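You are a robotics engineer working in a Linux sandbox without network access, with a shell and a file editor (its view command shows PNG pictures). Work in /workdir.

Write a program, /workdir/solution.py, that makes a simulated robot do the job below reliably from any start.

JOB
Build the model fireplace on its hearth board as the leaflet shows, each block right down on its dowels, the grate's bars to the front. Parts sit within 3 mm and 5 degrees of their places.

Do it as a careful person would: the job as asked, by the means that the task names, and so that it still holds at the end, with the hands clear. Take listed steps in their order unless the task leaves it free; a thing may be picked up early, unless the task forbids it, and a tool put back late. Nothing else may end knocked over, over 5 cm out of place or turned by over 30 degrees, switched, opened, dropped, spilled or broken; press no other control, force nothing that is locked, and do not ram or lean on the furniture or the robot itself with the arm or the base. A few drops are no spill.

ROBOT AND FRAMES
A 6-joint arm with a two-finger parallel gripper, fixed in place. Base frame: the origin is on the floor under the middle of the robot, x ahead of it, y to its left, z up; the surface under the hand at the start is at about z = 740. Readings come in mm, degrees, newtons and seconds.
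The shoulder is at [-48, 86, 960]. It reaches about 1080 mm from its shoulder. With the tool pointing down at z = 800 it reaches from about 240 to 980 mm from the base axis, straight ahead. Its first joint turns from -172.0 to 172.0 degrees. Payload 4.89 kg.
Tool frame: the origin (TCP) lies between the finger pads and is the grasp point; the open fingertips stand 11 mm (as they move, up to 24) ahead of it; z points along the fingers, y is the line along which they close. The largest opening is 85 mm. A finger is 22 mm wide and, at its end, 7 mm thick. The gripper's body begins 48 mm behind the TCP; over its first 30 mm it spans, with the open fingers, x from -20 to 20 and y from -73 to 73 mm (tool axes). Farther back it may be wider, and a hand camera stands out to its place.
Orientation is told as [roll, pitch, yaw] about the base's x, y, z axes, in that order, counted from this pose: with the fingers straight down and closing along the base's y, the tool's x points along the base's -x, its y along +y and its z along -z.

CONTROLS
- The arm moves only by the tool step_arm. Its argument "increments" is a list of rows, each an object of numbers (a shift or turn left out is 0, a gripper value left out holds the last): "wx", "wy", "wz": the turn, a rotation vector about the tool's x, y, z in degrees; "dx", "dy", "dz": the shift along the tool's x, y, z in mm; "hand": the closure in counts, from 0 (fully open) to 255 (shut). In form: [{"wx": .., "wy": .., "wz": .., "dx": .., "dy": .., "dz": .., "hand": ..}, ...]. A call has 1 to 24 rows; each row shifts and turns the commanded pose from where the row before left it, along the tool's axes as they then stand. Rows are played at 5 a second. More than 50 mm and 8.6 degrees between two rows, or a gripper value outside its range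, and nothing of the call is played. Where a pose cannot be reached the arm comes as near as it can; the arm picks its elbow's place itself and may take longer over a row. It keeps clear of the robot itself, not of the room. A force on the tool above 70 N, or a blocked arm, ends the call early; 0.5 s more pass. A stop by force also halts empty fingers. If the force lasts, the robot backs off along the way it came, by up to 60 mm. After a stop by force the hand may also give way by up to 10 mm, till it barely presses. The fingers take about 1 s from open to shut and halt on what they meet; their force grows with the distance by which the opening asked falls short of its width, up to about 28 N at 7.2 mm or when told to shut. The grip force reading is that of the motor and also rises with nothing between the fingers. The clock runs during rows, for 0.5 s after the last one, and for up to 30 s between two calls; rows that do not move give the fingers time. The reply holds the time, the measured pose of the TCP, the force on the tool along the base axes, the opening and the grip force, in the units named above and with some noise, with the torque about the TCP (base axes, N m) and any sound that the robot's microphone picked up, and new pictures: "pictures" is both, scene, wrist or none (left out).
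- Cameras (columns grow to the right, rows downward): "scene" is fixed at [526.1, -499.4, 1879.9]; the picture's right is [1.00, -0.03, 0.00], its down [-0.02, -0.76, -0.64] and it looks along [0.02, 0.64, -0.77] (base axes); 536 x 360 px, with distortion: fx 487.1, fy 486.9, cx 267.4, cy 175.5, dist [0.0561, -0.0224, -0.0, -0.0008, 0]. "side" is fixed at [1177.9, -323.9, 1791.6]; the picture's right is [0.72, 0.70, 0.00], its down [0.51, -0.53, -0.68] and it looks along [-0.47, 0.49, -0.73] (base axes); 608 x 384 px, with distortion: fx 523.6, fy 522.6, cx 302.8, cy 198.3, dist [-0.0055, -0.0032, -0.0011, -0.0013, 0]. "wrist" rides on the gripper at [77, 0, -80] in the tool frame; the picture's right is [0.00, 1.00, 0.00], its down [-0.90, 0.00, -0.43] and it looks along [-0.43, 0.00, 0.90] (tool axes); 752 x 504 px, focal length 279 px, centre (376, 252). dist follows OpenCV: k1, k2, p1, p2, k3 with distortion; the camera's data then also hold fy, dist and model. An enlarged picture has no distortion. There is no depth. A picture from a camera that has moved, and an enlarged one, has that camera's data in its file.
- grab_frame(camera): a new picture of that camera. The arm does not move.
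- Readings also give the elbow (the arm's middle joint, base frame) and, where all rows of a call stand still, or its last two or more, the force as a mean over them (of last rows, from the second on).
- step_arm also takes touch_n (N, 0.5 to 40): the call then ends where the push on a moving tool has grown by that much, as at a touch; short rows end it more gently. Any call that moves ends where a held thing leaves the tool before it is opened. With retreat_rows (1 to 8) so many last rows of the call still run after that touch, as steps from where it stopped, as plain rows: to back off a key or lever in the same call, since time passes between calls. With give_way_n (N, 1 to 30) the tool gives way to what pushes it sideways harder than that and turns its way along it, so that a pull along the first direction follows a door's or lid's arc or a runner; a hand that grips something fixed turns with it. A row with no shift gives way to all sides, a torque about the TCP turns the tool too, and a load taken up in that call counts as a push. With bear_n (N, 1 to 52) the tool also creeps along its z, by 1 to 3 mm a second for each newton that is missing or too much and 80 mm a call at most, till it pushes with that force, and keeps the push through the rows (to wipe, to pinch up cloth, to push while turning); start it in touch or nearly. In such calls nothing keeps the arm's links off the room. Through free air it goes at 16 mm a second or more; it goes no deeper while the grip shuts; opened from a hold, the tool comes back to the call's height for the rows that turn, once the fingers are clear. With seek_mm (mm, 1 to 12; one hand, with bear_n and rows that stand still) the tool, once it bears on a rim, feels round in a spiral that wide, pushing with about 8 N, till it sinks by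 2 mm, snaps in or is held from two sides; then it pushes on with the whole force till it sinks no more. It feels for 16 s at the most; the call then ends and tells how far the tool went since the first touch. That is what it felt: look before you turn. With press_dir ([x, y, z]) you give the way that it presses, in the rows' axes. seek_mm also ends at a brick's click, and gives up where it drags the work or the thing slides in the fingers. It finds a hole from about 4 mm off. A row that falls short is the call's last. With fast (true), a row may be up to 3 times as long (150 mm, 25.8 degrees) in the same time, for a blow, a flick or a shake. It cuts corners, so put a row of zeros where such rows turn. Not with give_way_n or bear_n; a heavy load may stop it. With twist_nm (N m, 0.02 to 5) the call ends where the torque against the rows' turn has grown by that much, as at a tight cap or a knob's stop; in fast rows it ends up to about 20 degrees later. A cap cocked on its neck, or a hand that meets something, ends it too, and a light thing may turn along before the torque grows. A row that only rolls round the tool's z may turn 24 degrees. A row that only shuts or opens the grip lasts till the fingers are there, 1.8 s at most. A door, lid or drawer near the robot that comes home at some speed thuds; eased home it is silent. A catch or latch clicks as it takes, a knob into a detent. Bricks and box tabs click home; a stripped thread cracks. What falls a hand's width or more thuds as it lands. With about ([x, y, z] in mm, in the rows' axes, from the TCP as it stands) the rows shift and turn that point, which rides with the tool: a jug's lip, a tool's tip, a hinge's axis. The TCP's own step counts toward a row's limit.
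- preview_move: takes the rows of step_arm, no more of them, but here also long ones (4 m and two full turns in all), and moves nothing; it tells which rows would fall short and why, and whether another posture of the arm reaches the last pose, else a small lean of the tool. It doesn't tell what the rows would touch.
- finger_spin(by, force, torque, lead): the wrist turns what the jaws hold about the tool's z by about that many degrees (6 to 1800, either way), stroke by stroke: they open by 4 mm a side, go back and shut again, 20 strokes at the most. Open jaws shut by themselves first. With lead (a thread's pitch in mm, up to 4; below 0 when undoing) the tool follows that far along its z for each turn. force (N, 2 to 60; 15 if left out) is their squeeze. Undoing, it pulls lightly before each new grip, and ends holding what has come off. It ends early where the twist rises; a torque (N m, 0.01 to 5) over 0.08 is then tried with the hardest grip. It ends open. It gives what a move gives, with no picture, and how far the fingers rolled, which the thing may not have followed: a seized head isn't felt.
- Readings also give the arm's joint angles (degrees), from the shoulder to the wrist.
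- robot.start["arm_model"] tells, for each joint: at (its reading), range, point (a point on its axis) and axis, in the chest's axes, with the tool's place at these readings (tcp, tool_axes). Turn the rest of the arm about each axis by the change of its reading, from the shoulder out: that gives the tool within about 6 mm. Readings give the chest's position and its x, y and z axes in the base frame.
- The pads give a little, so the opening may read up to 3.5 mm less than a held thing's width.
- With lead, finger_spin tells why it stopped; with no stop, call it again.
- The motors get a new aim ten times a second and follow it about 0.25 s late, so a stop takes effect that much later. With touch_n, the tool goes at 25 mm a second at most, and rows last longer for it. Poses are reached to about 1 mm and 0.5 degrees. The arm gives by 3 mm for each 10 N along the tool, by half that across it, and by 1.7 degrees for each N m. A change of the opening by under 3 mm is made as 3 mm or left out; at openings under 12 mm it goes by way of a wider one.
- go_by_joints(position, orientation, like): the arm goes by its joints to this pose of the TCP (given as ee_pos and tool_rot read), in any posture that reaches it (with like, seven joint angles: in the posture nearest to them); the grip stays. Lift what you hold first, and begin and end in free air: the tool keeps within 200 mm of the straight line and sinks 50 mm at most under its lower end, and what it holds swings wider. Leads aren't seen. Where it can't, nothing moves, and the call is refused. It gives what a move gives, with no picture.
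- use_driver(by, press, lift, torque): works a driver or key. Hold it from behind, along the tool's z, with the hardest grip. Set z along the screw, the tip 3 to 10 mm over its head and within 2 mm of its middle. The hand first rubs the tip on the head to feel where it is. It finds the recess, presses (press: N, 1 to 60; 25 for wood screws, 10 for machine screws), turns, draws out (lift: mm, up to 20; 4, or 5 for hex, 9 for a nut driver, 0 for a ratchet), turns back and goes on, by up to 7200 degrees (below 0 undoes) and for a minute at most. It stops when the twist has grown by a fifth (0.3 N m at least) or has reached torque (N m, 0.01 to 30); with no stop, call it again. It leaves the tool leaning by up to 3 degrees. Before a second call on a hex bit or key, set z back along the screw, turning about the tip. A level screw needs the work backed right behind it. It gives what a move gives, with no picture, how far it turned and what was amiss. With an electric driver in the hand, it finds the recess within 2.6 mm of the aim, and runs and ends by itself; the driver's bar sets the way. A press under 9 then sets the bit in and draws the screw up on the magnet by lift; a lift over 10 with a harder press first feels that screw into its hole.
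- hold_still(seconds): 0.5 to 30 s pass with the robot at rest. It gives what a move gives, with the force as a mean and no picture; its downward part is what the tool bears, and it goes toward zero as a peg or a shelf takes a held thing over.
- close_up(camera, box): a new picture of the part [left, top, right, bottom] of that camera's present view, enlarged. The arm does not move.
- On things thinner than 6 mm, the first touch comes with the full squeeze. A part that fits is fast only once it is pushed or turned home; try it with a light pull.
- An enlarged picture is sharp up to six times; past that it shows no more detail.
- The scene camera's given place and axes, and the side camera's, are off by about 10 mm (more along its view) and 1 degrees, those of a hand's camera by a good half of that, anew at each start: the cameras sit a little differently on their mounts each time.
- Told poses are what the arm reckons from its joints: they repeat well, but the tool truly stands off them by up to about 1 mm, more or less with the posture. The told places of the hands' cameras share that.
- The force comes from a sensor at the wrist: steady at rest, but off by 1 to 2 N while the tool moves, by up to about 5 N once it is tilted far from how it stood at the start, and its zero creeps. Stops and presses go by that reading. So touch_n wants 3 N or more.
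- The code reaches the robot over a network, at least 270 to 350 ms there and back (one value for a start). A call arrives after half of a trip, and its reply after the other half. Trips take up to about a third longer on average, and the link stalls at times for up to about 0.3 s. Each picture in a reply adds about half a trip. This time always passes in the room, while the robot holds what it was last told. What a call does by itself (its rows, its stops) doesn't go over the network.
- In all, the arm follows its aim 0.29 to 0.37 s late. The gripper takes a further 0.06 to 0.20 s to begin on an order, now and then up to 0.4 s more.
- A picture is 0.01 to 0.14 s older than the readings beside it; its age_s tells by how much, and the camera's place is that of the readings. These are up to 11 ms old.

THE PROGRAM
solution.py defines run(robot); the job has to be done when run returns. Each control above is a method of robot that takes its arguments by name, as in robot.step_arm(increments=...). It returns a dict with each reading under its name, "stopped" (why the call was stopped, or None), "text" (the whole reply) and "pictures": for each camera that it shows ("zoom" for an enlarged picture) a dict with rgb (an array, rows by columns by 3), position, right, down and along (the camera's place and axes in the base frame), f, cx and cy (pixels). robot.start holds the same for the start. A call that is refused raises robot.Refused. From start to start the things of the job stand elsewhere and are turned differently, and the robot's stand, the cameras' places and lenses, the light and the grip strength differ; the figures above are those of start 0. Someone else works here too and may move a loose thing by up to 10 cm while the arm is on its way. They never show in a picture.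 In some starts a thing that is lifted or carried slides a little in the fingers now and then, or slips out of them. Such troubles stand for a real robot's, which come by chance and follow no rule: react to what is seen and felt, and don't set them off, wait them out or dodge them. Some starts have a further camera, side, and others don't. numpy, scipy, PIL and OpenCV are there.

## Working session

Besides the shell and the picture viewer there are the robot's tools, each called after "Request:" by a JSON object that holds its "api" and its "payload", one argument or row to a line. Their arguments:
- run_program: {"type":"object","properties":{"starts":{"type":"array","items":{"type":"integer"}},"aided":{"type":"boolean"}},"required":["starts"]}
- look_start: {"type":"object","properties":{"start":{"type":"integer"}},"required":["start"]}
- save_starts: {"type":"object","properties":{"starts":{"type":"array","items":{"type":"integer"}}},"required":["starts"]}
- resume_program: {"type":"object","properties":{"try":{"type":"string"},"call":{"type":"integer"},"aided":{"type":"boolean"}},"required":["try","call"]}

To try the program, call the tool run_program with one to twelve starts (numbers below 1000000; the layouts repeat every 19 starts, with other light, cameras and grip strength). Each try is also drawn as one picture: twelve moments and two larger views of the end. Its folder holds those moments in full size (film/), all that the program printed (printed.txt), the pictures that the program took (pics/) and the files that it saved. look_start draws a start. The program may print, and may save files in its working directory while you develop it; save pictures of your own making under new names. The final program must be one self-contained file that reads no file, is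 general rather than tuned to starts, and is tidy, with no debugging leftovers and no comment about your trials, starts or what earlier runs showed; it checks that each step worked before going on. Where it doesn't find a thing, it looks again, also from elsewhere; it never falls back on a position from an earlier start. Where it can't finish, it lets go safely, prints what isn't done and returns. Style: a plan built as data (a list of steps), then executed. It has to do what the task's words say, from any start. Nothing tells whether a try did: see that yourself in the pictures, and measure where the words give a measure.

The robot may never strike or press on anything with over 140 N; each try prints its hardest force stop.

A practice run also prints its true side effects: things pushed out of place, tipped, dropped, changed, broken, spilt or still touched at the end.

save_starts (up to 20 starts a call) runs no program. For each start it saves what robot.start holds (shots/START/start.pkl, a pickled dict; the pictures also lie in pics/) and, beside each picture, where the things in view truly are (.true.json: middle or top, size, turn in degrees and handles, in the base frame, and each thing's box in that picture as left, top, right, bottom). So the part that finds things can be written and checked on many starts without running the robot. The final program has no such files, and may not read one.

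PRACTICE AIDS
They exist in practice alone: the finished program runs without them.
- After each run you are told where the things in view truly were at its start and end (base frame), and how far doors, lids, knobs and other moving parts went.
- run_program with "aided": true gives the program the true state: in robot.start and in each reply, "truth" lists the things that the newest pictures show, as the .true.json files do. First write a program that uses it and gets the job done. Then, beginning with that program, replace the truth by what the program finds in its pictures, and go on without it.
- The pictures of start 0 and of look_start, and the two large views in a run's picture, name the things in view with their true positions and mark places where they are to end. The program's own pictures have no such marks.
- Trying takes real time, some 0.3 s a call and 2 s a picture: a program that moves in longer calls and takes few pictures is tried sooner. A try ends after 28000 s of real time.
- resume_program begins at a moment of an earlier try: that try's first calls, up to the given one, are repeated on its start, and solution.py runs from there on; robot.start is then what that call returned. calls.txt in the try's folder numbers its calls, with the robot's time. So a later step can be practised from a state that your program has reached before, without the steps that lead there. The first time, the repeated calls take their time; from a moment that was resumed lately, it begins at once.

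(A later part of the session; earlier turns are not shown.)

```bash
cd /workdir; cat src/00_head.py src/50_room.py
```

```text
"""Build the model fireplace on its hearth board, in the order of the leaflet.

Lengths are in mm and angles in degrees; a pose is a 4 x 4 matrix. Everything is found
with the wrist camera, whose mount is first calibrated on the hearth board.
"""
import contextlib
import copy
import functools
import itertools
from collections import Counter
from dataclasses import dataclass, field

import cv2
import numpy as np
from scipy import fft
from scipy.spatial import ConvexHull
from scipy.spatial.transform import Rotation


class Trouble(Exception):
    """A step did not go as it should."""


# ---------------------------------------------------------------- ways through the room

OVER_LOOSE_PARTS = 125.0
CARRY_STEP = 25.0
WAYPOINTS = [(0.1, 0), (0.35, 0), (0.35, 0.5), (0.35, 1), (0.6, 0.6), (0.6, 1), (0.8, 1)]


class Room:
    """What is known to stand where, and the ways of the hand through it."""

    def __init__(self, kinematics):
        self.kinematics = kinematics
        self.table = self.walls = self.hearth = None
        self.fixtures, self.loose, self.barred = [], [], []

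    def changed(self, without, added=()):
        """The room as it would be with one loose part gone and others come."""
        room = copy.copy(self)
        room.loose = [t for t in self.loose if t is not without] + list(added)
        return room

    def things(self, *without):
        known = [self.table, self.walls, self.hearth] + self.fixtures + self.loose
        return [t for t in known if t is not None and t not in without]

    def obstacles(self, *without, berth=0.0):
        return Boxes.joined([t.boxes.grown(t.kind.margin + berth * t.kind.berth)
                             for t in self.things(*without)])

    def on_hearth(self, part):
        """Whether a loose part lies over the slab, or over what is built on it."""
        return part.boxes.lifts(SLAB.boxes.at(self.hearth.pose).grown(5)).max() > -np.inf

    def clearance(self, path, shape, obstacles):
        """The least room round the arm and a shape in the tool's frame, over some poses."""
        return Boxes.joined([self.kinematics.links(t) for t in path] + [shape.at(path)]).gap(obstacles)

    def is_free(self, at, shape, obstacles, margin=0.0):
        return self.kinematics.reaches(at) and self.clearance([at], shape, obstacles) > margin

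    def is_barred(self, at):
        """Whether the hand has met something on its way to much the same pose."""
        return any(max(apart(at, other)) < 14 for other in self.barred)

    def hover(self, at, shape):
        """How far the tool has to rise from a pose to be free to travel; None if it can't."""
        boxes = Boxes.joined([self.kinematics.links(at), shape.at(at)])
        for berth in (1, 0.5):
            obstacles = self.obstacles(berth=berth)
            height = max(boxes.lifts(obstacles).max() + 2, 0) + 15 * (1 - berth)
            if height < 200 and self.is_free(raised(at, height), shape, obstacles):
                return height
        return None

    def detours(self, a, b, floor):
        """Ways from a to b as lists of poses that keep over a height: low and straight ones first."""
        front = -self.table.pose[:3, 1]

        def lifted(t, height, back):
            inward = -unit(t[:3, 3] * [1, 1, 0])
            t = moved(t, front * back + [0, 0, max(height - t[2, 3], 0)])
            shifts = (moved(t, inward * pull) for pull in range(0, 200, 20))
            return next((s for s in shifts if self.kinematics.reaches(s)), t)

        def plumb(t):
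            return tool_pose(t[:3, 3], tool_angles(t)[0])

        if min(a[2, 3], b[2, 3]) > floor or apart(a, b)[0] < 130:
            yield [b]
        level = max(a[2, 3], b[2, 3], floor)
        options = itertools.product((0, 30, 60, 100, 150, 210, 280), (0, 50, 110, 180))
        for up, back in sorted(options, key=lambda o: o[0] + 1.2 * o[1]):
            yield [lifted(a, level + up, 0), lifted(a, level + up, back),
                   lifted(b, level + up, back), lifted(b, level + up, 0), b]
            if back:
                yield [lifted(a, level + up, back), lifted(b, level + up, back), b]
            if max(a[2, 2], b[2, 2]) > -0.9:
                yield [lifted(plumb(a), level + up, back), lifted(plumb(b), level + up, back), b]

    def route(self, a, b, shape):
        """A free path from a to b, high enough to pass a part that has been moved unseen; None if there is none."""
        for berth in (1, 0.5):
            obstacles = self.obstacles(berth=berth)
            least = min(0, *(self.clearance([t], shape, obstacles) for t in (a, b))) - 0.5
            for stops in self.detours(a, b, self.table.pose[2, 3] + OVER_LOOSE_PARTS):
                path = []
                for first, last in zip([a] + stops, stops):
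                    leg = self.kinematics.sweep(first, last, step=35) if first is not last else []
                    if leg is None or self.clearance([first] + leg, shape, obstacles) < max(least, -15 * berth):
                        break
                    path += leg
                else:
                    return path
        return None

    @staticmethod
    def skims(ends, shape, obstacles):
        """Ways by one waypoint, each as low as the shape can pass, as rows for tool_poses."""
        share = np.linspace(0, 1, 16)[:, None]
        length = np.linalg.norm(ends[1, :2] - ends[0, :2])
        ahead = unit(ends[1, :2] - ends[0, :2] + 1e-6)
        for (along, turned_by), aside in itertools.product(WAYPOINTS, range(-200, 201, 40)):
            via = np.r_[ends[0, :2] + along * length * ahead + aside * ahead[::-1] * [-1, 1],
                        (ends[0] + turned_by * (ends[1] - ends[0]))[2:]]
            stops = np.vstack([ends[0] + share * (via - ends[0]), via + share[1:] * (ends[1] - via)])
            lifts = shape.at(tool_poses(stops)).lifts(obstacles).reshape(len(stops), -1).max(1)
            needed = np.pad(stops[:, 2] + lifts + 2, 1, mode="edge")
            needed = np.max([needed[:-2], needed[1:-1], needed[2:]], axis=0)
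            stops[:, 2] = np.maximum(needed, ends[:, 2].min() - 40)
            if stops[:, 2].max() < ends[:, 2].max() + 200:
                yield np.vstack([ends[0], stops, ends[1]])
                stops[len(share):, 2] = np.maximum(stops[len(share):, 2], ends[1, 2])
                yield np.vstack([ends[0], stops, ends[1]])

    def risk(self, stops, load):
        """What harm a part would do by falling, summed along a way."""
        middles = (stops[1:] + stops[:-1]) / 2
        boxes = load.at(tool_poses(middles))
        centres = boxes.poses[:, :3, 3].reshape(len(middles), -1, 3).mean(1)
        harm = 1 + (centres[:, 2] - self.table.pose[2, 3]) / 40 + np.clip(70 - inside(self.table, centres), 0, 70) / 3
        others, hearth = self.loose + self.fixtures, [self.hearth]
        for things, within, weight in [(others, 12, 5), (others, 45, 1.5), (hearth, 12, 3), (hearth, 35, 1.5)]:
            if things:
                below = boxes.grown(within).lifts(Boxes.joined([t.boxes for t in things])) > -np.inf
                harm += weight * below.reshape(len(middles), -1).any(1)
        return harm @ self.kinematics.rows(stops, CARRY_STEP)

    def carry(self, a, b, hand, load):
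        """A path for a held part that keeps low, and over the bare table where it can."""
        shape, ends = Boxes.joined([hand, load, CAMERA_HOUSING]), self.kinematics.span(a, b)
        ways = [(self.risk(stops, load) / berth ** 0.5, stops, berth) for berth in (1, 0.5)
                for stops in self.skims(ends, shape, self.obstacles(berth=berth))]
        for _, stops, berth in sorted(ways, key=lambda way: way[0]):
            path = self.kinematics.through(stops, CARRY_STEP)
            if path and self.clearance(path[1:], shape, self.obstacles(berth=0.4 * berth)) > 0:
                return path
        return self.route(a, b, shape)


# ---------------------------------------------------------------- grasps

GRIP_PLAY, RELEASE_PLAY = 10, 7
WIDEST = 78.0
PAD = np.array([(x, 0, -z) for x in np.linspace(-10, 10, 9) for z in np.linspace(1, 25, 11)])
TILTS = [0] + [sign * tilt for tilt in (10, 20, 29, 37, 45, 53, 61) for sign in (1, -1)]
LEANS = [0] + [sign * lean for lean in (6, 11, 16, 21) for sign in (1, -1)]
MAKESHIFT = 12.0


@dataclass
class Grasp:
    """The tool's pose in a part's frame. If the hand leans as it grips, the part tips into line with it."""

    tool: np.ndarray
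    width: float
    cost: float
    lean: float = 0.0

    @property
    def play(self):
        """How much wider than the part the fingers open to take it."""
        return GRIP_PLAY + round(abs(self.lean) / 3) if self.width else 0

    def hand(self, play=0):
        return hand_shape(round(self.width), min(round(self.width) + play, round(OPEN))).boxes

    def taking(self, part):
        return part.pose @ self.tool @ pose(z=11) @ pose(rx=self.lean) @ pose(z=-11)

    def stroke(self, part, target):
        """The level shift of the fingertips that takes a part to a pose."""
        tip = apply(self.tool, [0, 0, tip_length(self.width)])
        return (apply(target, tip) - apply(part.pose, tip)) * [1, 1, 0]


@dataclass
class Move:
    """How a part is taken, where it is put down, and how high the hand hovers at each end."""

    part: Thing
    grasp: Grasp
    target: np.ndarray
    lift: float
    drop: float
    cost: float


def pinches(part, axis, turn):
    """The ways to take a part across one of its axes; best with much pad on it and its end face in sight."""
    kind, at = part.kind, part.pose @ pose(rz=turn)
    width, across = kind.size[axis], at[:3, axis]
    if width > WIDEST or abs(across[2]) > 0.6:
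        return
    frame = pose(*part.middle, rz=heading(across) - 90) @ pose(rx=np.degrees(np.arcsin(across[2])))
    half = apply(inverse(frame) @ at, corners(kind.body)).max(0)
    pitch, edge = (8, 9) if part.upright else (np.clip(half[0] / 4, 3, 8), -2)
    reach = max(int((half[0] - edge) // pitch), 0)
    lows = {max(2.2, 2 * half[2] - bite) - half[2] for bite in (26, 18, 12, 8)}
    leans = LEANS if half[2] > 3 * half[1] else [0]
    to_part, to_body = inverse(part.pose) @ frame, inverse(at) @ frame
    for side, tilt in itertools.product((0, 180), TILTS):
        slant = tool_pose((0, 0, 11 * abs(np.sin(np.radians(tilt)))), side, tilt)
        for along, low in itertools.product(pitch * np.arange(-reach, reach + 1), lows):
            tip = moved(slant, [along, 0, low])
            pad = apply(to_body @ tip, PAD)
            touching = ((pad > kind.body[0]) & (pad < kind.body[1])).all(1)
            if touching.mean() > (0.18 if part.upright else 0.12):
                lever = abs(apply(tip, PAD[touching])[:, 0].mean())
                ahead = along * (-1 if side else 1)
                unseen = 0 if half[0] + ahead < 50 else 1 if half[0] - ahead < 95 else 1.5
                cost = touching.mean() ** -0.5 + lever / 25 + abs(tilt) / 20 + (tilt / 40) ** 2 + unseen
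                for lean in leans:
                    yield Grasp(to_part @ tip @ pose(z=-tip_length(width)), width, cost + abs(lean) / 5, lean)


def by_dowels(part):
    """The ways to take the lintel by its two dowels, where the hand can't get across it."""
    for side, tilt in itertools.product((90, -90), TILTS):
        height = part.kind.size[2] + 0.4 + 11 * abs(np.sin(np.radians(tilt)))
        corner = 11 * np.sign(tilt) * np.cos(np.radians(tilt))
        tip = pose(rz=side) @ tool_pose((corner, 0, height), 0, tilt)
        yield Grasp(tip @ pose(z=-tip_length(33)), 33, MAKESHIFT + abs(tilt) / 20)


def grasps(part):
    """The ways to take a part as it stands, the firmest first."""
    turns = (0, 30, 60) if part.kind.round and part.upright else (0,)
    found = [g for turn in turns for axis in range(3) for g in pinches(part, axis, turn)]
    if part.kind is LINTEL and part.upright:
        found += by_dowels(part)
    return sorted(found, key=lambda g: g.cost)


def hanging(kind, held):
    """Boxes round a part in the fingers, with room for it to slide down in them."""
    return kind.boxes.at([held, pose(z=min(kind.size[2] / 4, 12)) @ held])


def over_table(room, poses, hand):
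    """Which of the tool's poses point down enough, and keep the hand off the table."""
    boxes = Boxes.joined([hand, CAMERA_HOUSING]).at(poses)
    lowest = boxes.poses[:, 2, 3] - (np.abs(boxes.poses[:, 2, :3]) * boxes.halves).sum(1)
    return (poses[:, 2, 2] < -0.45) & (lowest.reshape(len(poses), -1).min(1) > room.table.pose[2, 3] + 2)


def approach(room, part, at, grasp, play):
    """The cost and the height of a straight way down to a part; None if there is none."""
    hand = grasp.hand(play)
    if not over_table(room, at[None], hand)[0] or not room.kinematics.reaches(at) or room.is_barred(at):
        return None
    obstacles = room.obstacles(room.table)
    if room.kinematics.links(at).gap(room.table.boxes) < 2 or room.clearance([at], hand, obstacles) < 1.2:
        return None
    laden = Boxes.joined([hand, hanging(part.kind, inverse(grasp.tool))])
    heights = [room.hover(at, laden), room.changed(None, [part]).hover(at, hand)]
    if None in heights:
        return None
    gap = room.clearance([raised(at, h) for h in np.arange(9, max(heights), 15)], hand, obstacles)
    return (5 / min(gap, 14), max(heights)) if gap >= 1.2 else None


def plan_move(room, part, targets, limit=np.inf):
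    """The best way to take a part and put it at one of the targets, given with their costs."""
    best, rest = None, room.changed(part)
    ends = np.reshape([t for _, t in targets], (-1, 4, 4))
    for grasp in grasps(part) if targets else []:
        if grasp.cost + 0.7 >= (best.cost if best else limit):
            break
        at = grasp.taking(part)
        fingers = hand_shape(round(grasp.width) + 2, round(grasp.width) + GRIP_PLAY).boxes
        usable = list(itertools.compress(targets, over_table(room, ends @ grasp.tool, grasp.hand(RELEASE_PLAY))))
        way = [raised(part.pose @ grasp.tool, height) for height in (0, 10, 20, 30)]
        if not usable or not room.kinematics.reaches(at) or fingers.at(way).gap(part.boxes) <= 0:
            continue
        pick = approach(rest, part, at, grasp, grasp.play)
        for extra, target in usable if pick else []:
            twist = np.ptp(room.kinematics.span(at, target @ grasp.tool)[:, 3]) / 400
            cost, least = grasp.cost + pick[0] + extra + twist, best.cost if best else limit
            put = cost + 0.35 < least and approach(rest, Thing(part.kind, target), target @ grasp.tool,
                                                   grasp, RELEASE_PLAY)
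            if put and cost + put[0] < least:
                best = Move(part, grasp, target, pick[1], put[1], cost + put[0])
    return best


def turns_to_go(kind, at):
    """How many quarter turns in the fingers it takes to stand a part up."""
    if abs(at[2, 2]) > 0.7:
        return 0 if at[2, 2] > 0 else 2
    return 1 if kind.size[int(abs(at[2, 0]) > 0.7)] <= WIDEST else 2


def spots(room, part, rests, count=6):
    """Roomy places all over the table for a part to lie in given ways, with their costs; near ones first."""
    grid = apply(room.table.pose, [(x, y, 0) for x in range(-560, 561, 30) for y in range(-180, 181, 30)])
    reach = np.linalg.norm(grid - room.kinematics.origin, axis=1)
    grid = grid[(reach > 430) & (reach < 850) & (inside(room.table, grid) > 70)]
    obstacles, found = room.obstacles(part, room.table), []
    for rest, turn in itertools.product(rests, range(-135, 181, 45)):
        targets = [moved(pose(rz=turn) @ rest, point) for point in grid]
        gaps = np.array([part.kind.boxes.at(t).gap(obstacles, 90) for t in targets])
        costs = np.linalg.norm(grid - part.middle, axis=1) / 250 + 30 / np.maximum(gaps, 1) + abs(turn) / 250
        costs[gaps < 20] = np.inf
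        for _ in range(count):
            best = costs.argmin()
            if np.isfinite(costs[best]):
                found.append((costs[best], targets[best]))
            costs[np.linalg.norm(grid - grid[best], axis=1) < 100] = np.inf
    return sorted(found, key=lambda f: f[0])


def plan_next(room, part, places):
    """The move that brings a part to one of its places or, as it lies, a quarter turn nearer upright."""
    if part.upright:
        return plan_move(room, part, places, MAKESHIFT)
    better = [rest for rest in part.kind.all_rests if np.abs(rest[2, :3]).max() > 0.999
              and turns_to_go(part.kind, rest) < max(turns_to_go(part.kind, part.pose), 1)]
    return plan_move(room, part, spots(room, part, better))


def plan_aside(room, part, places):
    """The move that takes a part out of the way, onto the table."""
    targets = [spot for spot in spots(room, part, lying(part.kind, part.pose)[:1])
               if apart(spot[1], part.pose)[0] > 90]
    return plan_next(room, part, []) or plan_move(room, part, targets)


def plan_shift(room, part, places):
    """The move that lays a part somewhere else, as it is, so that its next move can be made."""
    targets = spots(room, part, lying(part.kind, part.pose)[:1], 5)
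    while move := plan_move(room, part, targets):
        there = Thing(part.kind, move.target)
        if plan_next(room.changed(part, [there]), there, places):
            return move
        targets = [(cost, target) for cost, target in targets if target is not move.target]
    return None



def slides(room, part, level):
    """Where a part could slide to from a level pose and be easier to take, the best first."""
    body, obstacles = Boxes.of(part.kind.body).grown(-2), room.obstacles(part, room.table)
    ways = np.array([apply(pose(rz=turn), room.hearth.pose[:3, 0]) for turn in range(0, 360, 10)])
    ring = np.vstack([radius * ways[::3] for radius in (12, 24, 36)])

    def blocked(shifts):
        return np.maximum(body.at([moved(level, shift) for shift in shifts]).lifts(obstacles), 0)

    def cost(shift):
        middle = part.middle + shift
        remote = max(np.linalg.norm(middle - room.kinematics.origin) - 850, 70 - inside(room.table, middle), 0)
        fall = np.ptp(ground([room.table, room.hearth], [part.middle, middle + 6 * unit(shift)]))
        return (blocked(shift + ring) > 0).mean() + (remote + fall) / 100 + np.linalg.norm(shift) / 800

    found = [(0.0, level)] if apart(level, part.pose)[1] > 8 and not blocked([np.zeros(3)]).any() else []
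    for way in ways:
        shifts = np.outer(np.arange(0, 260, 10), way)
        free = np.cumsum(np.diff(blocked(shifts)) > 0.5) == 0
        found += sorted(((cost(s), moved(level, s)) for s in shifts[1:][free]), key=lambda f: f[0])[:1]
    return [at for value, at in sorted(found, key=lambda f: f[0])[:6] if value < cost(np.zeros(3)) - 0.03]


def touches(part, top):
    """The ways to set the shut fingertips on a point of a part's top, or on an end of a long one."""
    ends = [0] + [side * (part.kind.size[0] / 2 - 12) for side in (1, -1) if part.kind.size[0] > WIDEST]
    for tilt, end, back, yaw in itertools.product(TILTS[:7], ends, (0, 6, 11), range(0, 360, 30)):
        tip = tool_pose(top + end * part.pose[:3, 0], heading(part.pose[:, 0]) + yaw, tilt)
        at = raised(tip, 11 * abs(np.sin(np.radians(tilt)))) @ pose(x=back, z=-tip_length(0))
        if abs(end * part.pose[2, 0]) < 30:
            yield Grasp(inverse(part.pose) @ at, 0, 0.0)


def plan_drag(room, part, places):
    """The move that draws a part, under the fingertips, away from what it lies or leans against."""
    kind, rest = part.kind, room.changed(part)
    upward = max(np.vstack([np.eye(3), -np.eye(3)]), key=lambda axis: part.pose[2, :3] @ axis) * kind.size / 2
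    foot, top = apply(part.pose, kind.body.mean(0) + [-upward, upward])
    targets = slides(room, part, moved(lying(kind, part.pose)[0], [*foot[:2], part.points[:, 2].min()]))
    tries = sum(np.linalg.norm(at[:3, 3] - top) < max(kind.size) / 2 + 25 for at in room.barred)
    targets = list(np.roll(targets, -tries, axis=0))
    for grasp in touches(part, top) if targets else []:
        at = grasp.taking(part)
        start = approach(rest, part, at, grasp, 0)
        for target in targets if start else []:
            end = moved(at, grasp.stroke(part, target))
            path, drop = room.kinematics.sweep(at, end, 10), rest.hover(end, grasp.hand())
            if path and drop is not None and rest.clearance(path, grasp.hand(), rest.obstacles()) > 1.2:
                return Move(part, grasp, target, start[1], max(drop, 30), 0.0)
    return None
```

```bash
cd /workdir; cat src/70_build.py
```

```text
# ---------------------------------------------------------------- building

GIVE = 0.3
SEATED, STANDS = 1.2, 3.5
GENTLE, DRAG = 12, 7
IN_PLACE, ALIGNED = 2.0, 3.5
MOVES, SETBACKS = 10, 14


@dataclass
class Load:
    """A part in the fingers: its pose in the tool's frame when it was gripped, and now."""

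    kind: Kind
    grasp: Grasp
    gripped: np.ndarray
    imprint: Imprint = None
    tried: list = field(default_factory=list)

    def __post_init__(self):
        self.held = self.gripped

    def tool(self, at):
        """The tool's pose that holds the part at a pose."""
        return at @ inverse(self.held)

    def turn_over(self):
        """Count the part as being the other way up in the fingers."""
        flip = pose(z=self.kind.size[2], rx=180)
        self.gripped, self.held, self.grasp.tool = self.gripped @ flip, self.held @ flip, flip @ self.grasp.tool


class Builder(Scout):
    """Carries out the steps of a plan, and checks each."""

    def __init__(self, robot, plan):
        super().__init__(robot)
        self.plan, self.load, self.tumbled = plan, None, set()

    @property
    def left(self):
        return [step for step in self.plan if step not in self.done]

    def record(self, steps):
        self.done = steps
        self.room.hearth = Thing(hearth_with(steps), self.room.hearth.pose)

    def places(self, step):
        """A step's place, at each of the turns that leave its part alike."""
        return [self.room.hearth.pose @ pose(*step.place, rz=turn) for turn in step.kind.turns]

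    def in_hand(self):
        return Thing(self.load.kind, self.arm.at @ self.load.held)

    def shape(self):
        """The hand, with the part that it holds."""
        return Boxes.joined([super().shape()] + ([hanging(self.load.kind, self.load.held)] if self.load else []))

    def choose(self, step):
        """The next move towards a step, and whether it ends in the step's place."""
        room = self.room
        parts = [part for part in room.loose if part.kind is step.kind]
        if len(parts) < sum(other.kind is step.kind for other in self.left):
            raise Trouble(f"a {step.kind.name} is not in sight")
        strays = [part for part in room.loose if room.on_hearth(part)]
        if len(strays) == 1 and strays[0] in parts:
            parts, strays = strays, []
        self.handled = next((part for part in strays + parts if not part.upright), None)
        self.tumbled |= {part.kind for part in room.loose if not part.upright}
        places = [(0.0, place) for place in self.places(step)]
        beside = (other for other, part in itertools.product(room.loose, parts) if other is not part
                  and other.boxes.gap(part.boxes, 60) < 50 and plan_aside(room.changed(other), part, places))
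        for planner, some in [(plan_aside, strays), (plan_next, parts), (plan_shift, parts),
                              (plan_aside, beside), (plan_drag, strays), (plan_drag, parts)]:
            moves = [move for move in (planner(room, part, places) for part in some) if move]
            if moves:
                move = min(moves, key=lambda m: m.cost)
                return move, any(move.target is place for _, place in places)
        raise Trouble(f"the {step.name} can't be reached")

    def sight(self, views, part):
        """A part as some views show it, perhaps facing another way, and how sure that is."""
        others = self.room.things(part)
        turns = (0, 90, 180, 270) if part.kind.turns == (0,) and part.upright else (0,)
        fits = [fit(views, Thing(part.kind, part.pose @ pose(rz=turn)), others) for turn in turns]
        scores = [sure + part.lead * (turn == 0) for (_, sure), turn in zip(fits, turns)]
        seen, sure = fits[np.argmax(scores)]
        seen.lead = min(np.diff(sorted([0] + scores))[-1], 0.2)
        note("pre" if part in self.room.loose else "placed", views, seen, sure, [*numbers(inverse(part.pose) @ seen.pose), 100 * seen.lead])
        if part.kind.round and part.upright:
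            seen.pose = moved(part.pose, seen.middle - part.middle)
        reversible = any(rest[2, 2] < -0.99 for rest in part.kind.rests)
        if part.kind in self.tumbled and reversible and abs(part.pose[2, 2]) > 0.99:
            over = [Thing(part.kind, seen.pose @ flip) for flip in part.kind.flips if flip[2, 2] < -0.9]
            seen = right_way_up(views, [seen] + over, others)
        return seen, sure

    def aim_at(self, move):
        """Look at a part from just above. Returns whether it faces the way that the move was planned for."""
        part, grasp, planned = move.part, move.grasp, move.part.pose
        self.look_out(grasp.taking(part))
        self.arm.set_width(grasp.width + grasp.play)
        self.travel(raised(grasp.taking(part), move.lift))
        seen, sure = self.sight([self.look(part.points)], part)
        if sure < (SURE if part.upright else GLIMPSE):
            raise Trouble(f"the {part.kind.name} is no longer where it was")
        part.pose, part.lead = seen.pose, seen.lead
        return apart(planned, part.pose)[1] < 45

    def reach_down(self, move, short):
        """Lower the fingers to a part, or so far short of it."""
        self.handled, at = move.part, move.grasp.taking(move.part)
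        self.arm.go(raised(at, move.lift))
        if self.arm.lower(move.lift - short, step=5):
            self.room.barred.append(at)
            raise Trouble(f"the fingers met something on their way to the {move.part.kind.name}")

    def drag(self, move):
        """Draw a part along under the fingertips, and find it again."""
        arm = self.arm
        self.reach_down(move, 12)
        self.room.barred.append(move.grasp.taking(move.part))
        if not arm.lower(24):
            raise Trouble(f"the fingertips do not meet the {move.part.kind.name}")
        arm.go(raised(arm.aim, -GIVE * DRAG))
        arm.play(arm.line(moved(arm.aim, move.grasp.stroke(move.part, move.target)), 3), touch_n=15)
        note("dragged", self.look(), Thing(move.part.kind, move.target), 0, [*move.grasp.stroke(move.part, move.target), *arm.reading["force"]])
        move.part.pose = move.target
        arm.go(raised(arm.aim, move.drop), 15)
        self.take_stock([step.kind for step in self.left])

    def take(self, move):
        """Grip a part and lift it."""
        arm, room, part, grasp = self.arm, self.room, move.part, move.grasp
        self.reach_down(move, 0)
        error = numbers(inverse(arm.at) @ grasp.taking(part))
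        arm.set_width(0)
        note("grip", None, None, arm.width - grasp.width, error)
        if abs(arm.width - grasp.width) > 4:
            raise Trouble(f"the {part.kind.name} is not in the fingers")
        room.loose.remove(part)
        self.load = Load(part.kind, grasp, pose(error[0], 0, error[2], ry=error[4]) @ inverse(grasp.tool))
        view = self.look(self.in_hand().points)
        note("gripped", view, self.in_hand())
        self.load.imprint = Imprint(view, self.in_hand())
        arm.go(raised(arm.aim, move.lift), 15)

    def track(self, hidden=False):
        """Check that the part is still in the fingers and, unless it is hidden, see how it has slid."""
        load = self.load
        if abs(self.arm.width - load.grasp.width) > 4:
            raise Trouble(f"the {load.kind.name} has left the fingers")
        if hidden:
            return
        view = self.look(apply(self.arm.at @ load.gripped, load.kind.points))
        slide, sure = load.imprint.slide(view)
        load.held = slide @ load.gripped
        note("held", view, self.in_hand(), sure, numbers(pose(z=-12) @ slide @ pose(z=12)))

    def carry(self, target, height):
        load = self.load
        self.arm.follow(self.room.carry(self.arm.aim, raised(load.tool(target), height),
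                                        load.grasp.hand(), hanging(load.kind, load.held)))
        self.track()

    def sight_hearth(self, move):
        """Measure again where the hearth stands, past the part in the fingers; from aside if that hides it."""
        room, load = self.room, self.load
        for aside in (0, 40, 80):
            at = moved(raised(load.tool(move.target), move.drop), -aside * room.table.pose[:3, 1])
            if aside and self.visit([at]):
                self.track()
            view = self.look(room.hearth.points)
            others = room.things(room.hearth) + [self.in_hand()]
            hearth, sure = max((fit([view], room.hearth, others, (*first, 3, 1.5, 0.8)) for first in ([], [6])),
                               key=lambda f: f[1])
            note("hearth", view, hearth, sure, numbers(inverse(room.hearth.pose) @ hearth.pose))
            if sure > GLIMPSE:
                room.hearth = hearth
                return
        raise Trouble("the hearth board is no longer where it was")

    def over(self, target, which=np.mean):
        """How far the corners of the part in the fingers are over a pose."""
        body = corners(self.load.kind.body)
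        return which((apply(self.in_hand().pose, body) - apply(target, body))[:, 2])

    def hold_at(self, target):
        self.arm.settle(self.load.tool(target), self.load.held[:3, 3])

    def thread(self, target, gate):
        """Feel a part past a gate, and push it on once it is past. Returns the place as felt."""
        arm = self.arm
        for offset in gate.offsets:
            tried = moved(target, self.room.hearth.pose[:3, :2] @ offset)
            self.hold_at(raised(tried, gate.level + 2))
            arm.lower(7, 3, step=0.3)
            note("push", None, None, 3, [self.over(target), *offset, self.over(target, max)])
            for force in gate.forces:
                depth = self.over(target)
                if depth > SEATED and (force <= GENTLE or self.over(target, max) < gate.level - 0.5):
                    arm.lower(depth + 3 + GIVE * force, force)
                    note("push", None, None, force, [self.over(target), *offset, self.over(target, max)])
            self.track(gate.hidden)
            if self.over(target) < -3:
                raise Trouble(f"there is nothing under the {self.load.kind.name}")
            if self.over(target, max) < gate.level - 2.5:
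                return moved(tried, -self.room.hearth.pose[:3, 1] * offset[1])
            arm.go(raised(arm.aim, gate.level + 5 - self.over(target, min)), 5)
        raise Trouble(f"the {self.load.kind.name} does not go down into its place")

    def set_down(self, target):
        """Lower the part till it stands. Returns how far it then is over the pose."""
        self.hold_at(raised(target, DOWEL + 3))
        if not self.arm.lower(DOWEL + 12):
            raise Trouble(f"there is nothing under the {self.load.kind.name}")
        note("stand", None, None, 1, [self.over(target)])
        return self.over(target)

    def let_go(self, height):
        self.arm.set_width(self.load.grasp.width + RELEASE_PLAY)
        self.handled, self.load = self.in_hand(), None
        self.arm.go(raised(self.arm.aim, height), 15)

    def press(self, step, target):
        """Press a block home with the shut fingers, and feel that it is right down."""
        arm, room = self.arm, self.room
        arm.set_width(0)
        spots = [apply(target, [x, y, step.kind.size[2] + tip_length(0)]) for x, y in step.press]
        yaws = sorted(heading(target[:, 0]) + np.arange(0, 360, 90),
                      key=lambda yaw: abs(wrapped(yaw - tool_angles(arm.aim)[0])))
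        for force in (20, 40):
            heights = []
            for spot in spots:
                free = [at for at in (tool_pose(spot, yaw) for yaw in yaws)
                        if room.is_free(raised(at, 3), self.hand().boxes, room.obstacles(), 2)]
                if not free:
                    raise Trouble(f"there is no room to press the {step.name}")
                self.travel(raised(free[0], 24))
                arm.lower(12, step=4) or arm.lower(15 + GIVE * force, force)
                heights.append(arm.at[2, 3] - spot[2])
                arm.go(raised(free[0], 24))
            note("press", None, None, force, heights)
            if -2 * SEATED < min(heights) and max(heights) < SEATED:
                return
        raise Trouble(f"the {step.name} is not right down")

    def confirm(self, step, part, views):
        """See how a part stands at its place; one on dowels can only stand right."""
        self.handled = part
        seen, sure = self.sight(views, part)
        if sure < FAINT:
            raise Trouble(f"the {step.name} is not to be seen in its place")
        self.room.loose.append(part if step.gates else seen)

    def complete(self, step):
        """If a part stands in a step's place, press it home and count the step as done."""
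        room = self.room
        for part, place in itertools.product(room.loose, self.places(step)):
            shift, turn = apart(place, part.pose)
            if part.kind is step.kind and shift < IN_PLACE and turn < (20 if part.kind.round else ALIGNED):
                self.handled, part.pose = part, place
                if step.press:
                    self.press(step, place)
                room.loose.remove(part)
                self.handled = None
                return self.record(self.done + [step])

    def review(self):
        """After a mishap at the hearth: see that the parts without dowels are in place, if they can be got at."""
        room, views = self.room, []
        if not self.handled or self.handled.boxes.grown(40).lifts(room.hearth.boxes).max() == -np.inf:
            return
        for step in [step for step in self.done if not step.gates]:
            done, part = self.done, Thing(step.kind, self.places(step)[0], lead=0.1)
            self.record([other for other in done if other is not step])
            if plan_move(room, part, [(0.0, part.pose)]):
                views = views or self.inspect(raised(room.hearth.pose, SLAB_TOP)[:3, 3])
                self.confirm(step, part, views)
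                self.complete(step)
            else:
                self.record(done)

    def relocate(self, target, height):
        """Put the part down on the table. If it meets it early, by as much as its dowels, it is upside down."""
        load = self.load
        load.tried.append(target)
        self.carry(target, height)
        early = self.set_down(target)
        if early < STANDS * len(load.tried):
            self.let_go(height)
            self.handled.pose = target
            self.room.loose.append(self.handled)
            return
        if self.in_hand().upright and abs(early + load.kind.size[2] - load.kind.points[:, 2].max()) < STANDS:
            load.turn_over()
        self.put_away()

    def put_away(self):
        """Lay the part on the table as it hangs, or else on another side, at a spot not tried before."""
        room, load, part = self.room, self.load, self.in_hand()
        self.rise(hanging(load.kind, load.held))
        for rest in sorted(lying(part.kind, part.pose), key=lambda rest: 0.1 < abs(rest[2, 2]) < 0.99):
            for _, target in spots(room, part, [rest]):
                way = all(apart(target, other)[0] > 60 for other in load.tried) and approach(
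                    room, Thing(part.kind, target), target @ load.grasp.tool, load.grasp, RELEASE_PLAY)
                if way:
                    return self.relocate(target, way[1])
        raise Trouble(f"there is no room to put the {load.kind.name} down")

    def install(self, step, move):
        """Put a part into its place on the hearth."""
        room = self.room
        place = inverse(room.hearth.pose) @ move.target
        self.carry(move.target, move.drop)
        self.sight_hearth(move)
        target = felt = room.hearth.pose @ place
        self.travel(raised(self.load.tool(target), move.drop))
        for gate in step.gates:
            felt = self.thread(felt, gate)
        if not step.gates and self.set_down(target) > STANDS:
            raise Trouble(f"the {step.name} does not come to stand")
        self.let_go(move.drop)
        part = Thing(step.kind, target, lead=0.1)
        self.confirm(step, part, [self.look(part.points)])

    def advance(self, step):
        """One move towards a step: into its place, or to where it can be taken better."""
        move, final = self.choose(step)
        note("== " + step.name, None, None, final, np.r_[tool_angles(move.grasp.tool), move.grasp.tool[:3, 3], move.lift, move.drop, 10 * move.part.pose[2, :3]])
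        if not self.aim_at(move):
            return
        if not move.grasp.width:
            self.drag(move)
        elif final:
            self.take(move)
            self.install(step, move)
        else:
            self.take(move)
            self.relocate(move.target, move.drop)
        self.handled = None

    def rise(self, shape):
        """Go straight up till a shape in the tool's frame is clear, or as far as the arm reaches."""
        arm, height = self.arm, self.room.hover(self.arm.aim, shape)
        path = (raised(arm.aim, h + 10) for h in np.arange(0, 20 if height is None else height, 10))
        arm.follow(list(itertools.takewhile(lambda t: arm.kinematics.reaches(t, TO_PASS), path)))

    def leave_here(self):
        """Lower what is in the fingers till it meets something, and open them."""
        arm = self.arm
        arm.lower(arm.aim[2, 3] - TABLE_TOP, step=3)
        arm.set_width(arm.width + GRIP_PLAY)
        self.handled, self.load = self.in_hand(), None

    def free_hand(self):
        """After a setback: put down what is still held, and rise clear."""
        arm = self.arm
        if self.load:
            self.handled = self.in_hand()
            slipped = "left the tool" in (arm.reading["stopped"] or "")
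            arm.set_width(0)
            if not slipped and abs(arm.width - self.load.grasp.width) < 4:
                self.put_away()
            elif arm.width > 5:
                self.leave_here()
        self.load = None
        if self.room.hearth:
            self.rise(self.hand().boxes)

    def carry_out(self, step):
        for _ in range(MOVES):
            self.complete(step)
            if step in self.done:
                return
            self.advance(step)
        raise Trouble(f"the {step.name} does not get to its place")

    def build(self):
        """Work through the plan, taking stock afresh after each setback. Returns the last one."""
        setback, counts = None, Counter()
        while self.left and counts[self.left[0]] < SETBACKS:
            try:
                self.free_hand()
                self.take_stock([step.kind for step in self.left])
                self.review()
                for step in self.left:
                    self.carry_out(step)
            except Trouble as trouble:
                setback = trouble
                counts.update(self.left[:1])
                note("TROUBLE " + str(trouble))
        return setback

    def withdraw(self):
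        """End with the hand empty and well clear of the model."""
        room = self.room
        with contextlib.suppress(Trouble):
            self.free_hand()
        with contextlib.suppress(Trouble):
            if self.load:
                self.leave_here()
                self.free_hand()
            if room.hearth:
                self.visit(self.facing(raised(room.hearth.pose, 150)[:3, 3], 0, 45, distance=260))
                note("end", self.look(), room.hearth)


def run(robot):
    builder = Builder(robot, PLAN)
    setback = builder.build()
    builder.withdraw()
    if builder.left:
        print(f"Not done: {', '.join(step.name for step in builder.left)}. Last setback: {setback}.")
    else:
        print("The fireplace is built.")
```

```bash
cd /workdir; cat src/60_scout.py src/30_arm.py
```

```text
# ---------------------------------------------------------------- looking round

TABLE_TOP = 740.0
OVERHEAD = 345.0
PLUMB = -11.0
BIG_FIRST = [PANEL, BREAST, PIER, WIDE, SLIM, LINTEL, COPING, RACK, GRATE, POT]


class Scout:
    """Moves the hand through free air, takes pictures, and keeps the room up to date."""

    def __init__(self, robot):
        self.robot, self.arm, self.camera = robot, Arm(robot), Camera()
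        self.room = Room(self.arm.kinematics)
        self.frame = np.array(robot.start["pictures"]["wrist"]["rgb"].shape[1::-1])
        self.lens = self.rig = self.handled = None
        self.done, self.rounds, self.calibrated, self.fresh = [], 0, False, False

    def hand(self):
        return hand_shape(round(self.arm.width), round(self.arm.width))

    def shape(self):
        return self.hand().boxes

    def travel(self, target):
        self.arm.follow(self.room.route(self.arm.aim, target, self.shape()))

    def picture(self, middle=(0.5, 0.5), share=1.0):
        size = self.frame * np.clip(share, 0.2, 1)
        corner = np.clip(self.frame * middle - size / 2, 0, self.frame - size)
        part = [int(v) for v in np.r_[corner, corner + size]]
        return self.robot.close_up(camera="wrist", box=part)["pictures"]["zoom"]

    def look(self, points=None):
        """A view of the given points, or else of all that lies before the fingers."""
        middle, share = (0.5, 0.0), 2 / 3
        if points is not None:
            self.lens.told = self.arm.at @ self.rig
            pixels = np.clip(self.lens.pixels(points) / self.frame, 0, 1)
            middle, share = (pixels.min(0) + pixels.max(0)) / 2, np.ptp(pixels, axis=0).max() + 0.1
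        return View(self.camera, self.picture(middle, share), Thing(self.hand(), self.arm.at))

    def visit(self, poses):
        """Go to the first of the poses that is free; False if none is."""
        room, shape = self.room, self.shape()
        for at in poses:
            path = room.is_free(at, shape, room.obstacles(berth=1)) and room.route(self.arm.aim, at, shape)
            if path:
                self.arm.follow(path)
                return True
        return False

    def facing(self, point, yaw, pitch=0, roll=0, distance=220):
        """Poses from which the camera faces a point, nearest first; yaw counts from the table's back."""
        slant = tool_pose((0, 0, 0), heading(self.room.table.pose[:, 1]) + yaw, pitch, roll)
        return [moved(slant, point - apply(slant, CAMERA + np.array([-0.2, 0, 0.98]) * (distance + more)))
                for more in (0, 30, 60, 100, 150)]

    def overview(self):
        """Pictures from high up, in a fan before the robot."""
        pictures = []
        self.arm.go(raised(self.arm.aim, TABLE_TOP + OVERHEAD + 15 - self.arm.aim[2, 3]))
        bearings = (0, 30, 60) if heading(self.arm.aim[:, 3]) < 30 else (60, 30, 0)
        for bearing in bearings:
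            place = apply(pose(rz=bearing), [560, 0, TABLE_TOP + OVERHEAD + 15])
            self.arm.go(tool_pose(place, bearing))
            pictures.append((self.picture(), self.arm.at))
        self.camera.learn_wood([p for p, _ in pictures])
        views = [View(self.camera, p, Thing(self.hand(), at)) for p, at in pictures]
        self.lens, self.rig = copy.copy(views[-1]), inverse(self.arm.at) @ views[-1].told
        return views

    def scan(self):
        """Views from high up, all along the table."""
        table, views = self.room.table, []
        stations = [(-0.38, -0.1, 1), (-0.27, 0.2, 1), (-0.15, -0.1, 1), (0, 0, 1), (0, 0, -1),
                    (0.14, -0.1, -1), (0.27, 0.2, -1), (0.38, 0, -1)]
        for along, back, side in stations:
            at = table.pose @ tool_pose([along * table.kind.size[0], back * table.kind.size[1], OVERHEAD],
                                        90 + 90 * side)
            inward = -unit(at[:3, 3] * [1, 1, 0])
            poses = [moved(at, inward * pull) for pull in range(0, 300, 15)]
            if self.visit(t for t in poses if self.arm.kinematics.reaches(t, 15)):
                if self.arm.width > 3:
                    self.arm.set_width(0)
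                views.append(self.look())
        return views

    def inspect(self, point):
        """Close views of a point from all round, from other sides in each round."""
        views = []
        for side in np.arange(-135, 180, 90) + 30 * (self.rounds % 3 - 1):
            ways = [way for slant in (35, 25, 12) for way in
                    [(side, PLUMB + slant, 0), (side + 90, PLUMB, -slant), (side - 90, PLUMB, slant)]]
            if self.visit(t for way in ways for t in self.facing(point, *way, distance=190)[:3]):
                views.append(self.look(point + corners(box(-70, 70, -70, 70, 0, 60))))
        return views

    def settle_in(self):
        """Find the table and the hearth, and calibrate the camera on the hearth."""
        room = self.room
        self.camera.mount, room.hearth, room.fixtures = np.eye(4), None, []
        wide = self.overview()
        room.table, room.walls = find_table(wide, TABLE_TOP)
        views = self.scan()
        room.hearth, _ = calibrate(self.camera, wide + views, find_hearth(wide + views, room.table, HEARTH),
                                   [room.table], 1e-3)
        room.table, room.walls = find_table(views, TABLE_TOP)
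        self.survey(wide + views, [])
        close = []
        for yaw, pitch, roll in [(0, 0, -20), (-80, 0, 0), (0, 22, 0), (0, -10, 0), (80, 0, 0), (0, 0, 20)]:
            if self.visit(self.facing(raised(room.hearth.pose, SLAB_TOP)[:3, 3], yaw, pitch, roll)):
                close.append(self.look())
        room.hearth, sure = calibrate(self.camera, wide + views + close, room.hearth, [room.table], 3)
        note("calibrated", None, None, sure, [10 * support(outlines([v], room.hearth, [room.table], 1.5), room.hearth, 0.9) for v in wide + views + close])
        if sure < SURE or len(close) < 3:
            raise Trouble("the camera could not be calibrated")
        room.table, room.walls = find_table(views, room.hearth.pose[2, 3])
        self.calibrated = True
        return wide + views

    def adopt(self, survey):
        room, found = self.room, survey.known[3:]
        room.loose = [t for t in found if t.kind in BIG_FIRST]
        room.fixtures = [t for t in found if t.kind not in BIG_FIRST] + survey.clutter()
        note("survey", survey.views, None, len(room.loose), [10 * t.sure for t in found])

    def survey(self, views, kinds):
        """Find the parts that stand upright on the table, and what else is there."""
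        room = self.room
        likely = [t for t in room.loose + room.fixtures if t is not self.handled]
        likely += [t for t in [self.handled] if t and t.upright]
        survey = Survey(views, [room.table, room.walls, room.hearth], likely)
        survey.find_fixtures()
        for kind in sorted(kinds, key=BIG_FIRST.index):
            survey.match(kind, survey.guesses(kind), CLEAR)
        self.adopt(survey)
        return survey

    def search(self, survey, missing, last):
        """Look closely for parts that lie in any way, nearest first to where one was last known."""
        hearth, visited = self.room.hearth.middle, []
        places = [survey.grid.outline(blob)[0][:3, 3] for blob in survey.leftovers(1)[:5]]
        places += [survey.locate(kind, near) for kind in missing for near in (last, hearth)]
        for place in sorted(places, key=lambda place: np.hypot(*(place - last)[:2])):
            if missing and all(np.hypot(*(place - other)[:2]) > 35 for other in visited):
                visited.append(place)
                place = np.r_[place[:2], ground(survey.known[:1] + survey.known[2:], [place])]
                survey.add(self.inspect(place))
                for kind in list(missing):
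                    survey.propose(kind, place)
                    if survey.match(kind, [], CLEAR, 5):
                        missing.remove(kind)
        for kind in missing:
            survey.match(kind, [], FAINT, 5)
        self.adopt(survey)

    def take_stock(self, kinds):
        """Find everything on the table anew. What was last handled may lie in any way."""
        room = self.room
        doubtful = [self.handled.kind] if self.handled else []
        if self.calibrated:
            views = self.scan()
            guess = find_hearth(views, room.table, hearth_with(self.done))
            room.hearth, _ = fit(best_views(views, guess.middle, 4), guess, [room.table])
        else:
            views = self.settle_in()
        survey = self.survey(views, (Counter(kinds) - Counter(doubtful)).elements())
        missing = (Counter(kinds) - Counter(t.kind for t in room.loose)).elements()
        if len(room.loose) < len(kinds):
            self.search(survey, sorted(missing, key=BIG_FIRST.index), (self.handled or room.hearth).middle)
        self.fresh, self.rounds = True, self.rounds + 1

    def look_out(self, at):
        """From high over a pose, make sure that nothing has been moved since the last survey."""
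        poses = (raised(at, self.room.table.pose[2, 3] + height - at[2, 3]) for height in range(260, 120, -20))
        fresh, self.fresh = self.fresh, False
        if self.visit(poses):
            view = View(self.camera, self.picture(), Thing(self.hand(), self.arm.at))
            strange = cv2.morphologyEx(view.unexplained(self.room.things()), cv2.MORPH_OPEN, disc(9))
            note("lookout", view, self.room.hearth, strange.sum(), [b.sum() for b in blobs(strange, 20)])
            if blobs(strange, 100) and not fresh:
                raise Trouble("something has been moved")
# ---------------------------------------------------------------- the arm

OPEN = 85.2
CAMERA = np.array([76.0, 0.0, -81.0])
CAMERA_HOUSING = Boxes.of(box(46, 99, -24, 24, -135, -64))

# The reach that is kept in hand: more for a goal, since it is still corrected by sight, than on the way.
TO_PLAN, TO_PASS = 7.0, 3.0

# How far the first joint may turn with the wrist still clear of the robot's own body.
AHEAD = 92.0


def tip_length(width):
    """How far the fingertips stand ahead of the TCP at an opening."""
    return float(np.interp(width, [0, 18, 35, 45, 55, 65, 75, OPEN],
                           [24.0, 24.3, 23.2, 21.9, 20.0, 17.7, 14.7, 11.0]))


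@functools.lru_cache(maxsize=None)
def hand_shape(shut, wide):
    """The gripper in the tool's frame, as the fingers go between two openings."""
    tip, back, inner, outer = tip_length(shut), tip_length(wide), shut / 2, wide / 2
    knuckle = np.interp(wide, [0, 30, 65, OPEN], [64, 68, 71, 77])
    finger = [box(-11, 11, inner, outer + 7.5, back - 20, tip),
              box(-9, 9, inner, outer + 13, back - 37, tip - 12),
              box(-20, 20, inner, outer + 31, -60, tip - 37)]
    body = [box(-24, 24, -knuckle, knuckle, -110, -48), box(-66, 46, -46, 46, -290, -78)]
    slant = pose(y=outer + 32, z=tip - 50, rx=np.degrees(np.arcsin((knuckle - outer - 32) / 47)))
    fingers = [Solid("hand", corners(b), pose(rz=turn)) for b in finger for turn in (0, 180)]
    levers = [Solid("hand", corners(box(-15, 15, -14, 0, -47, 0)), pose(rz=turn) @ slant) for turn in (0, 180)]
    return Kind("hand", (0, 0, 0), fingers + levers + [Solid("hand", corners(b)) for b in body])


class Kinematics:
    """Closed-form posture of the arm, with its lengths taken from the robot's own model."""

    def __init__(self, start):
        model = start["arm_model"]
        points, axes = np.array(model["point"]) + start["chest position"], np.array(model["axis"])
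        self.origin = points[0]
        self.upper, self.fore = (np.linalg.norm(np.cross(points[a] - points[b], axes[1]))
                                 for a, b in [(1, 3), (3, 4)])
        self.link = (points[6] - points[5]) @ -axes[5]
        self.offset = (points[5] - points[0]) @ axes[1]
        self.tool = (np.array(start["ee_pos"]) - points[5]) @ axes[6]
        self.roll_limit = model["range"][6][1]

    def posture(self, t):
        """The first and last joints' angles, the places of the others, and what is to spare to the limits."""
        wrist = t[:3, 3] - self.tool * t[:3, 2]
        rel = wrist - self.origin
        radius = np.hypot(rel[0], rel[1])
        turn = np.arctan2(rel[1], rel[0]) - np.arcsin(min(self.offset / radius, 1))
        across = np.array([-np.sin(turn), np.cos(turn), 0.0])
        link = unit(np.cross(t[:3, 2], across))
        reach = wrist - self.link * link - self.offset * across - self.origin
        length = np.linalg.norm(reach)
        roll = np.degrees(np.arctan2(link @ t[:3, 1], -link @ t[:3, 0]))
        along = (self.upper ** 2 - self.fore ** 2 + length ** 2) / (2 * length)
        elbow = (along * reach + np.sqrt(max(self.upper ** 2 - along ** 2, 0)) * np.cross(reach, across)) / length
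        spare = min(radius - 2 * self.offset, (length - 240) / 6, self.upper + self.fore - length,
                    AHEAD - abs(np.degrees(turn)), 300 * (0.89 - abs(across @ t[:3, 2])),
                    2 * (self.roll_limit - abs(roll)))
        return dict(turn=np.degrees(turn), roll=roll, across=across, spare=spare, joints=[
            self.origin + elbow, self.origin + reach, wrist - self.link * link, wrist])

    def reaches(self, t, spare=TO_PLAN):
        return self.posture(t)["spare"] > spare

    def links(self, t):
        """Boxes round the forearm, the wrist and the camera."""
        posture = self.posture(t)
        poses, halves = np.tile(np.eye(4), (3, 1, 1)), np.full((3, 3), 58.0)
        for k, (a, b) in enumerate(itertools.pairwise(posture["joints"])):
            along = unit(b - a)
            side = unit(np.cross(along, posture["across"] if k != 1 else [0, 0, 1]))
            poses[k, :3] = np.stack([along, side, np.cross(along, side), (a + b) / 2], 1)
            halves[k, 0] += np.linalg.norm(b - a) / 2
        return Boxes.joined([Boxes(poses, halves), CAMERA_HOUSING.at(t)])

    def span(self, a, b):
        """Two poses as rows for tool_poses, turned the way round that the last joint allows."""
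        before, after = (posture["turn"] - posture["roll"] for posture in map(self.posture, (a, b)))
        first = np.r_[a[:3, 3], tool_angles(a)]
        change = np.r_[b[:3, 3] - a[:3, 3], wrapped(tool_angles(b) - first[3:])]
        change[3] = after - before + wrapped(change[3] - after + before)
        return np.array([first, first + change])

    @staticmethod
    def rows(stops, step):
        """How many of the arm's rows it takes from each stop to the next."""
        change = np.diff(stops, axis=0)
        return np.maximum(np.linalg.norm(change[:, :3], axis=1) / step, np.abs(change[:, 3:]).sum(1) / 8.2)

    def through(self, stops, step):
        """Evenly spaced poses through rows for tool_poses; None if any is out of reach."""
        marks = np.r_[0, np.cumsum(self.rows(stops, step) + 1e-6)]
        evenly = np.linspace(0, marks[-1], int(marks[-1]) + 2)[1:]
        path = list(tool_poses(np.stack([np.interp(evenly, marks, column) for column in stops.T], 1)))
        rolls = [p["roll"] for p in itertools.takewhile(lambda p: p["spare"] > TO_PASS, map(self.posture, path))]
        return path if len(rolls) == len(path) and (np.abs(np.diff(rolls)) < 90).all() else None

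    def sweep(self, a, b, step=40.0):
        return self.through(self.span(a, b), step)


class Arm:
    """Turns poses into rows, and keeps track of the commanded pose and of the grip."""

    def __init__(self, robot):
        self.robot = robot
        self.kinematics = Kinematics(robot.start)
        self.reading = robot.start
        self.aim = self.at

    @property
    def at(self):
        roll, pitch, yaw = self.reading["tool_rot"]
        return tool_pose(self.reading["ee_pos"], yaw, -pitch, roll)

    @property
    def width(self):
        return self.reading["width"]

    def _call(self, rows, **options):
        try:
            self.reading = self.robot.step_arm(increments=rows, **options)
        except self.robot.Refused as refusal:
            raise Trouble(f"a move was refused: {refusal}") from refusal
        return self.reading["stopped"]

    def play(self, path, **options):
        """Go through the poses. Returns why the arm stopped early, or None."""
        start = self.aim
        for first in range(0, len(path), 24):
            aim, rows = self.aim, []
            for target in path[first:first + 24]:
                row = numbers(inverse(aim) @ target).round(1)
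                aim = aim @ pose(*row)
                rows.append(dict(zip(("dx", "dy", "dz", "wx", "wy", "wz"), row.tolist())))
            stopped = self._call(rows, **options)
            if stopped or apart(aim, self.at)[0] > 20:
                self.aim = self.at
                return stopped or "the arm fell short"
            self.aim = aim
        drift = numbers(inverse(self.aim) @ self.at)
        self.aim = self.aim @ pose(*(drift * min(0.4, apart(start, self.aim)[0] / 300)))
        return None

    def line(self, target, step=40.0):
        path = self.kinematics.sweep(self.aim, target, step)
        if path is None:
            raise Trouble("a pose is out of reach")
        return path

    def follow(self, path, **options):
        """Go through poses in free air."""
        if path is None:
            raise Trouble("there is no free way for the hand")
        stopped = self.play(path, **options)
        if stopped:
            raise Trouble(stopped)

    def go(self, target, step=40.0):
        self.follow(self.line(target, step))

    def lower(self, depth, force=4.0, step=1.0):
        """Go straight down till the push has grown by a force. Returns whether it did."""
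        start, before = self.aim, self.at
        stopped = self.play(self.line(raised(start, -depth), step), touch_n=force)
        sunk = before[2, 3] - self.at[2, 3]
        if stopped:
            self.aim = raised(start, -sunk)
        elif sunk < depth - 1.5:
            self.go(raised(start, -sunk))
        return bool(stopped)

    def settle(self, target, point):
        """Come down to a pose and, making up for the play in the joints, set a held point right over its place."""
        self.follow(self.line(raised(target, 2), 3), touch_n=8)
        self.follow([self.aim @ inverse(self.at) @ target], touch_n=8)
        for tolerance in np.arange(0.35, 0.8, 0.06):
            error = (apply(target, point) - apply(self.at, point)) * [1, 1, 0]
            note("settle", None, None, np.linalg.norm(error), numbers(inverse(self.at) @ target))
            if np.linalg.norm(error) < tolerance:
                return
            self.follow([moved(self.aim, 0.7 * error)], touch_n=8)

    def set_width(self, width):
        counts = int(np.clip(round((OPEN - width) * 255 / OPEN), 0, 255))
        self._call([dict(hand=counts)])
```

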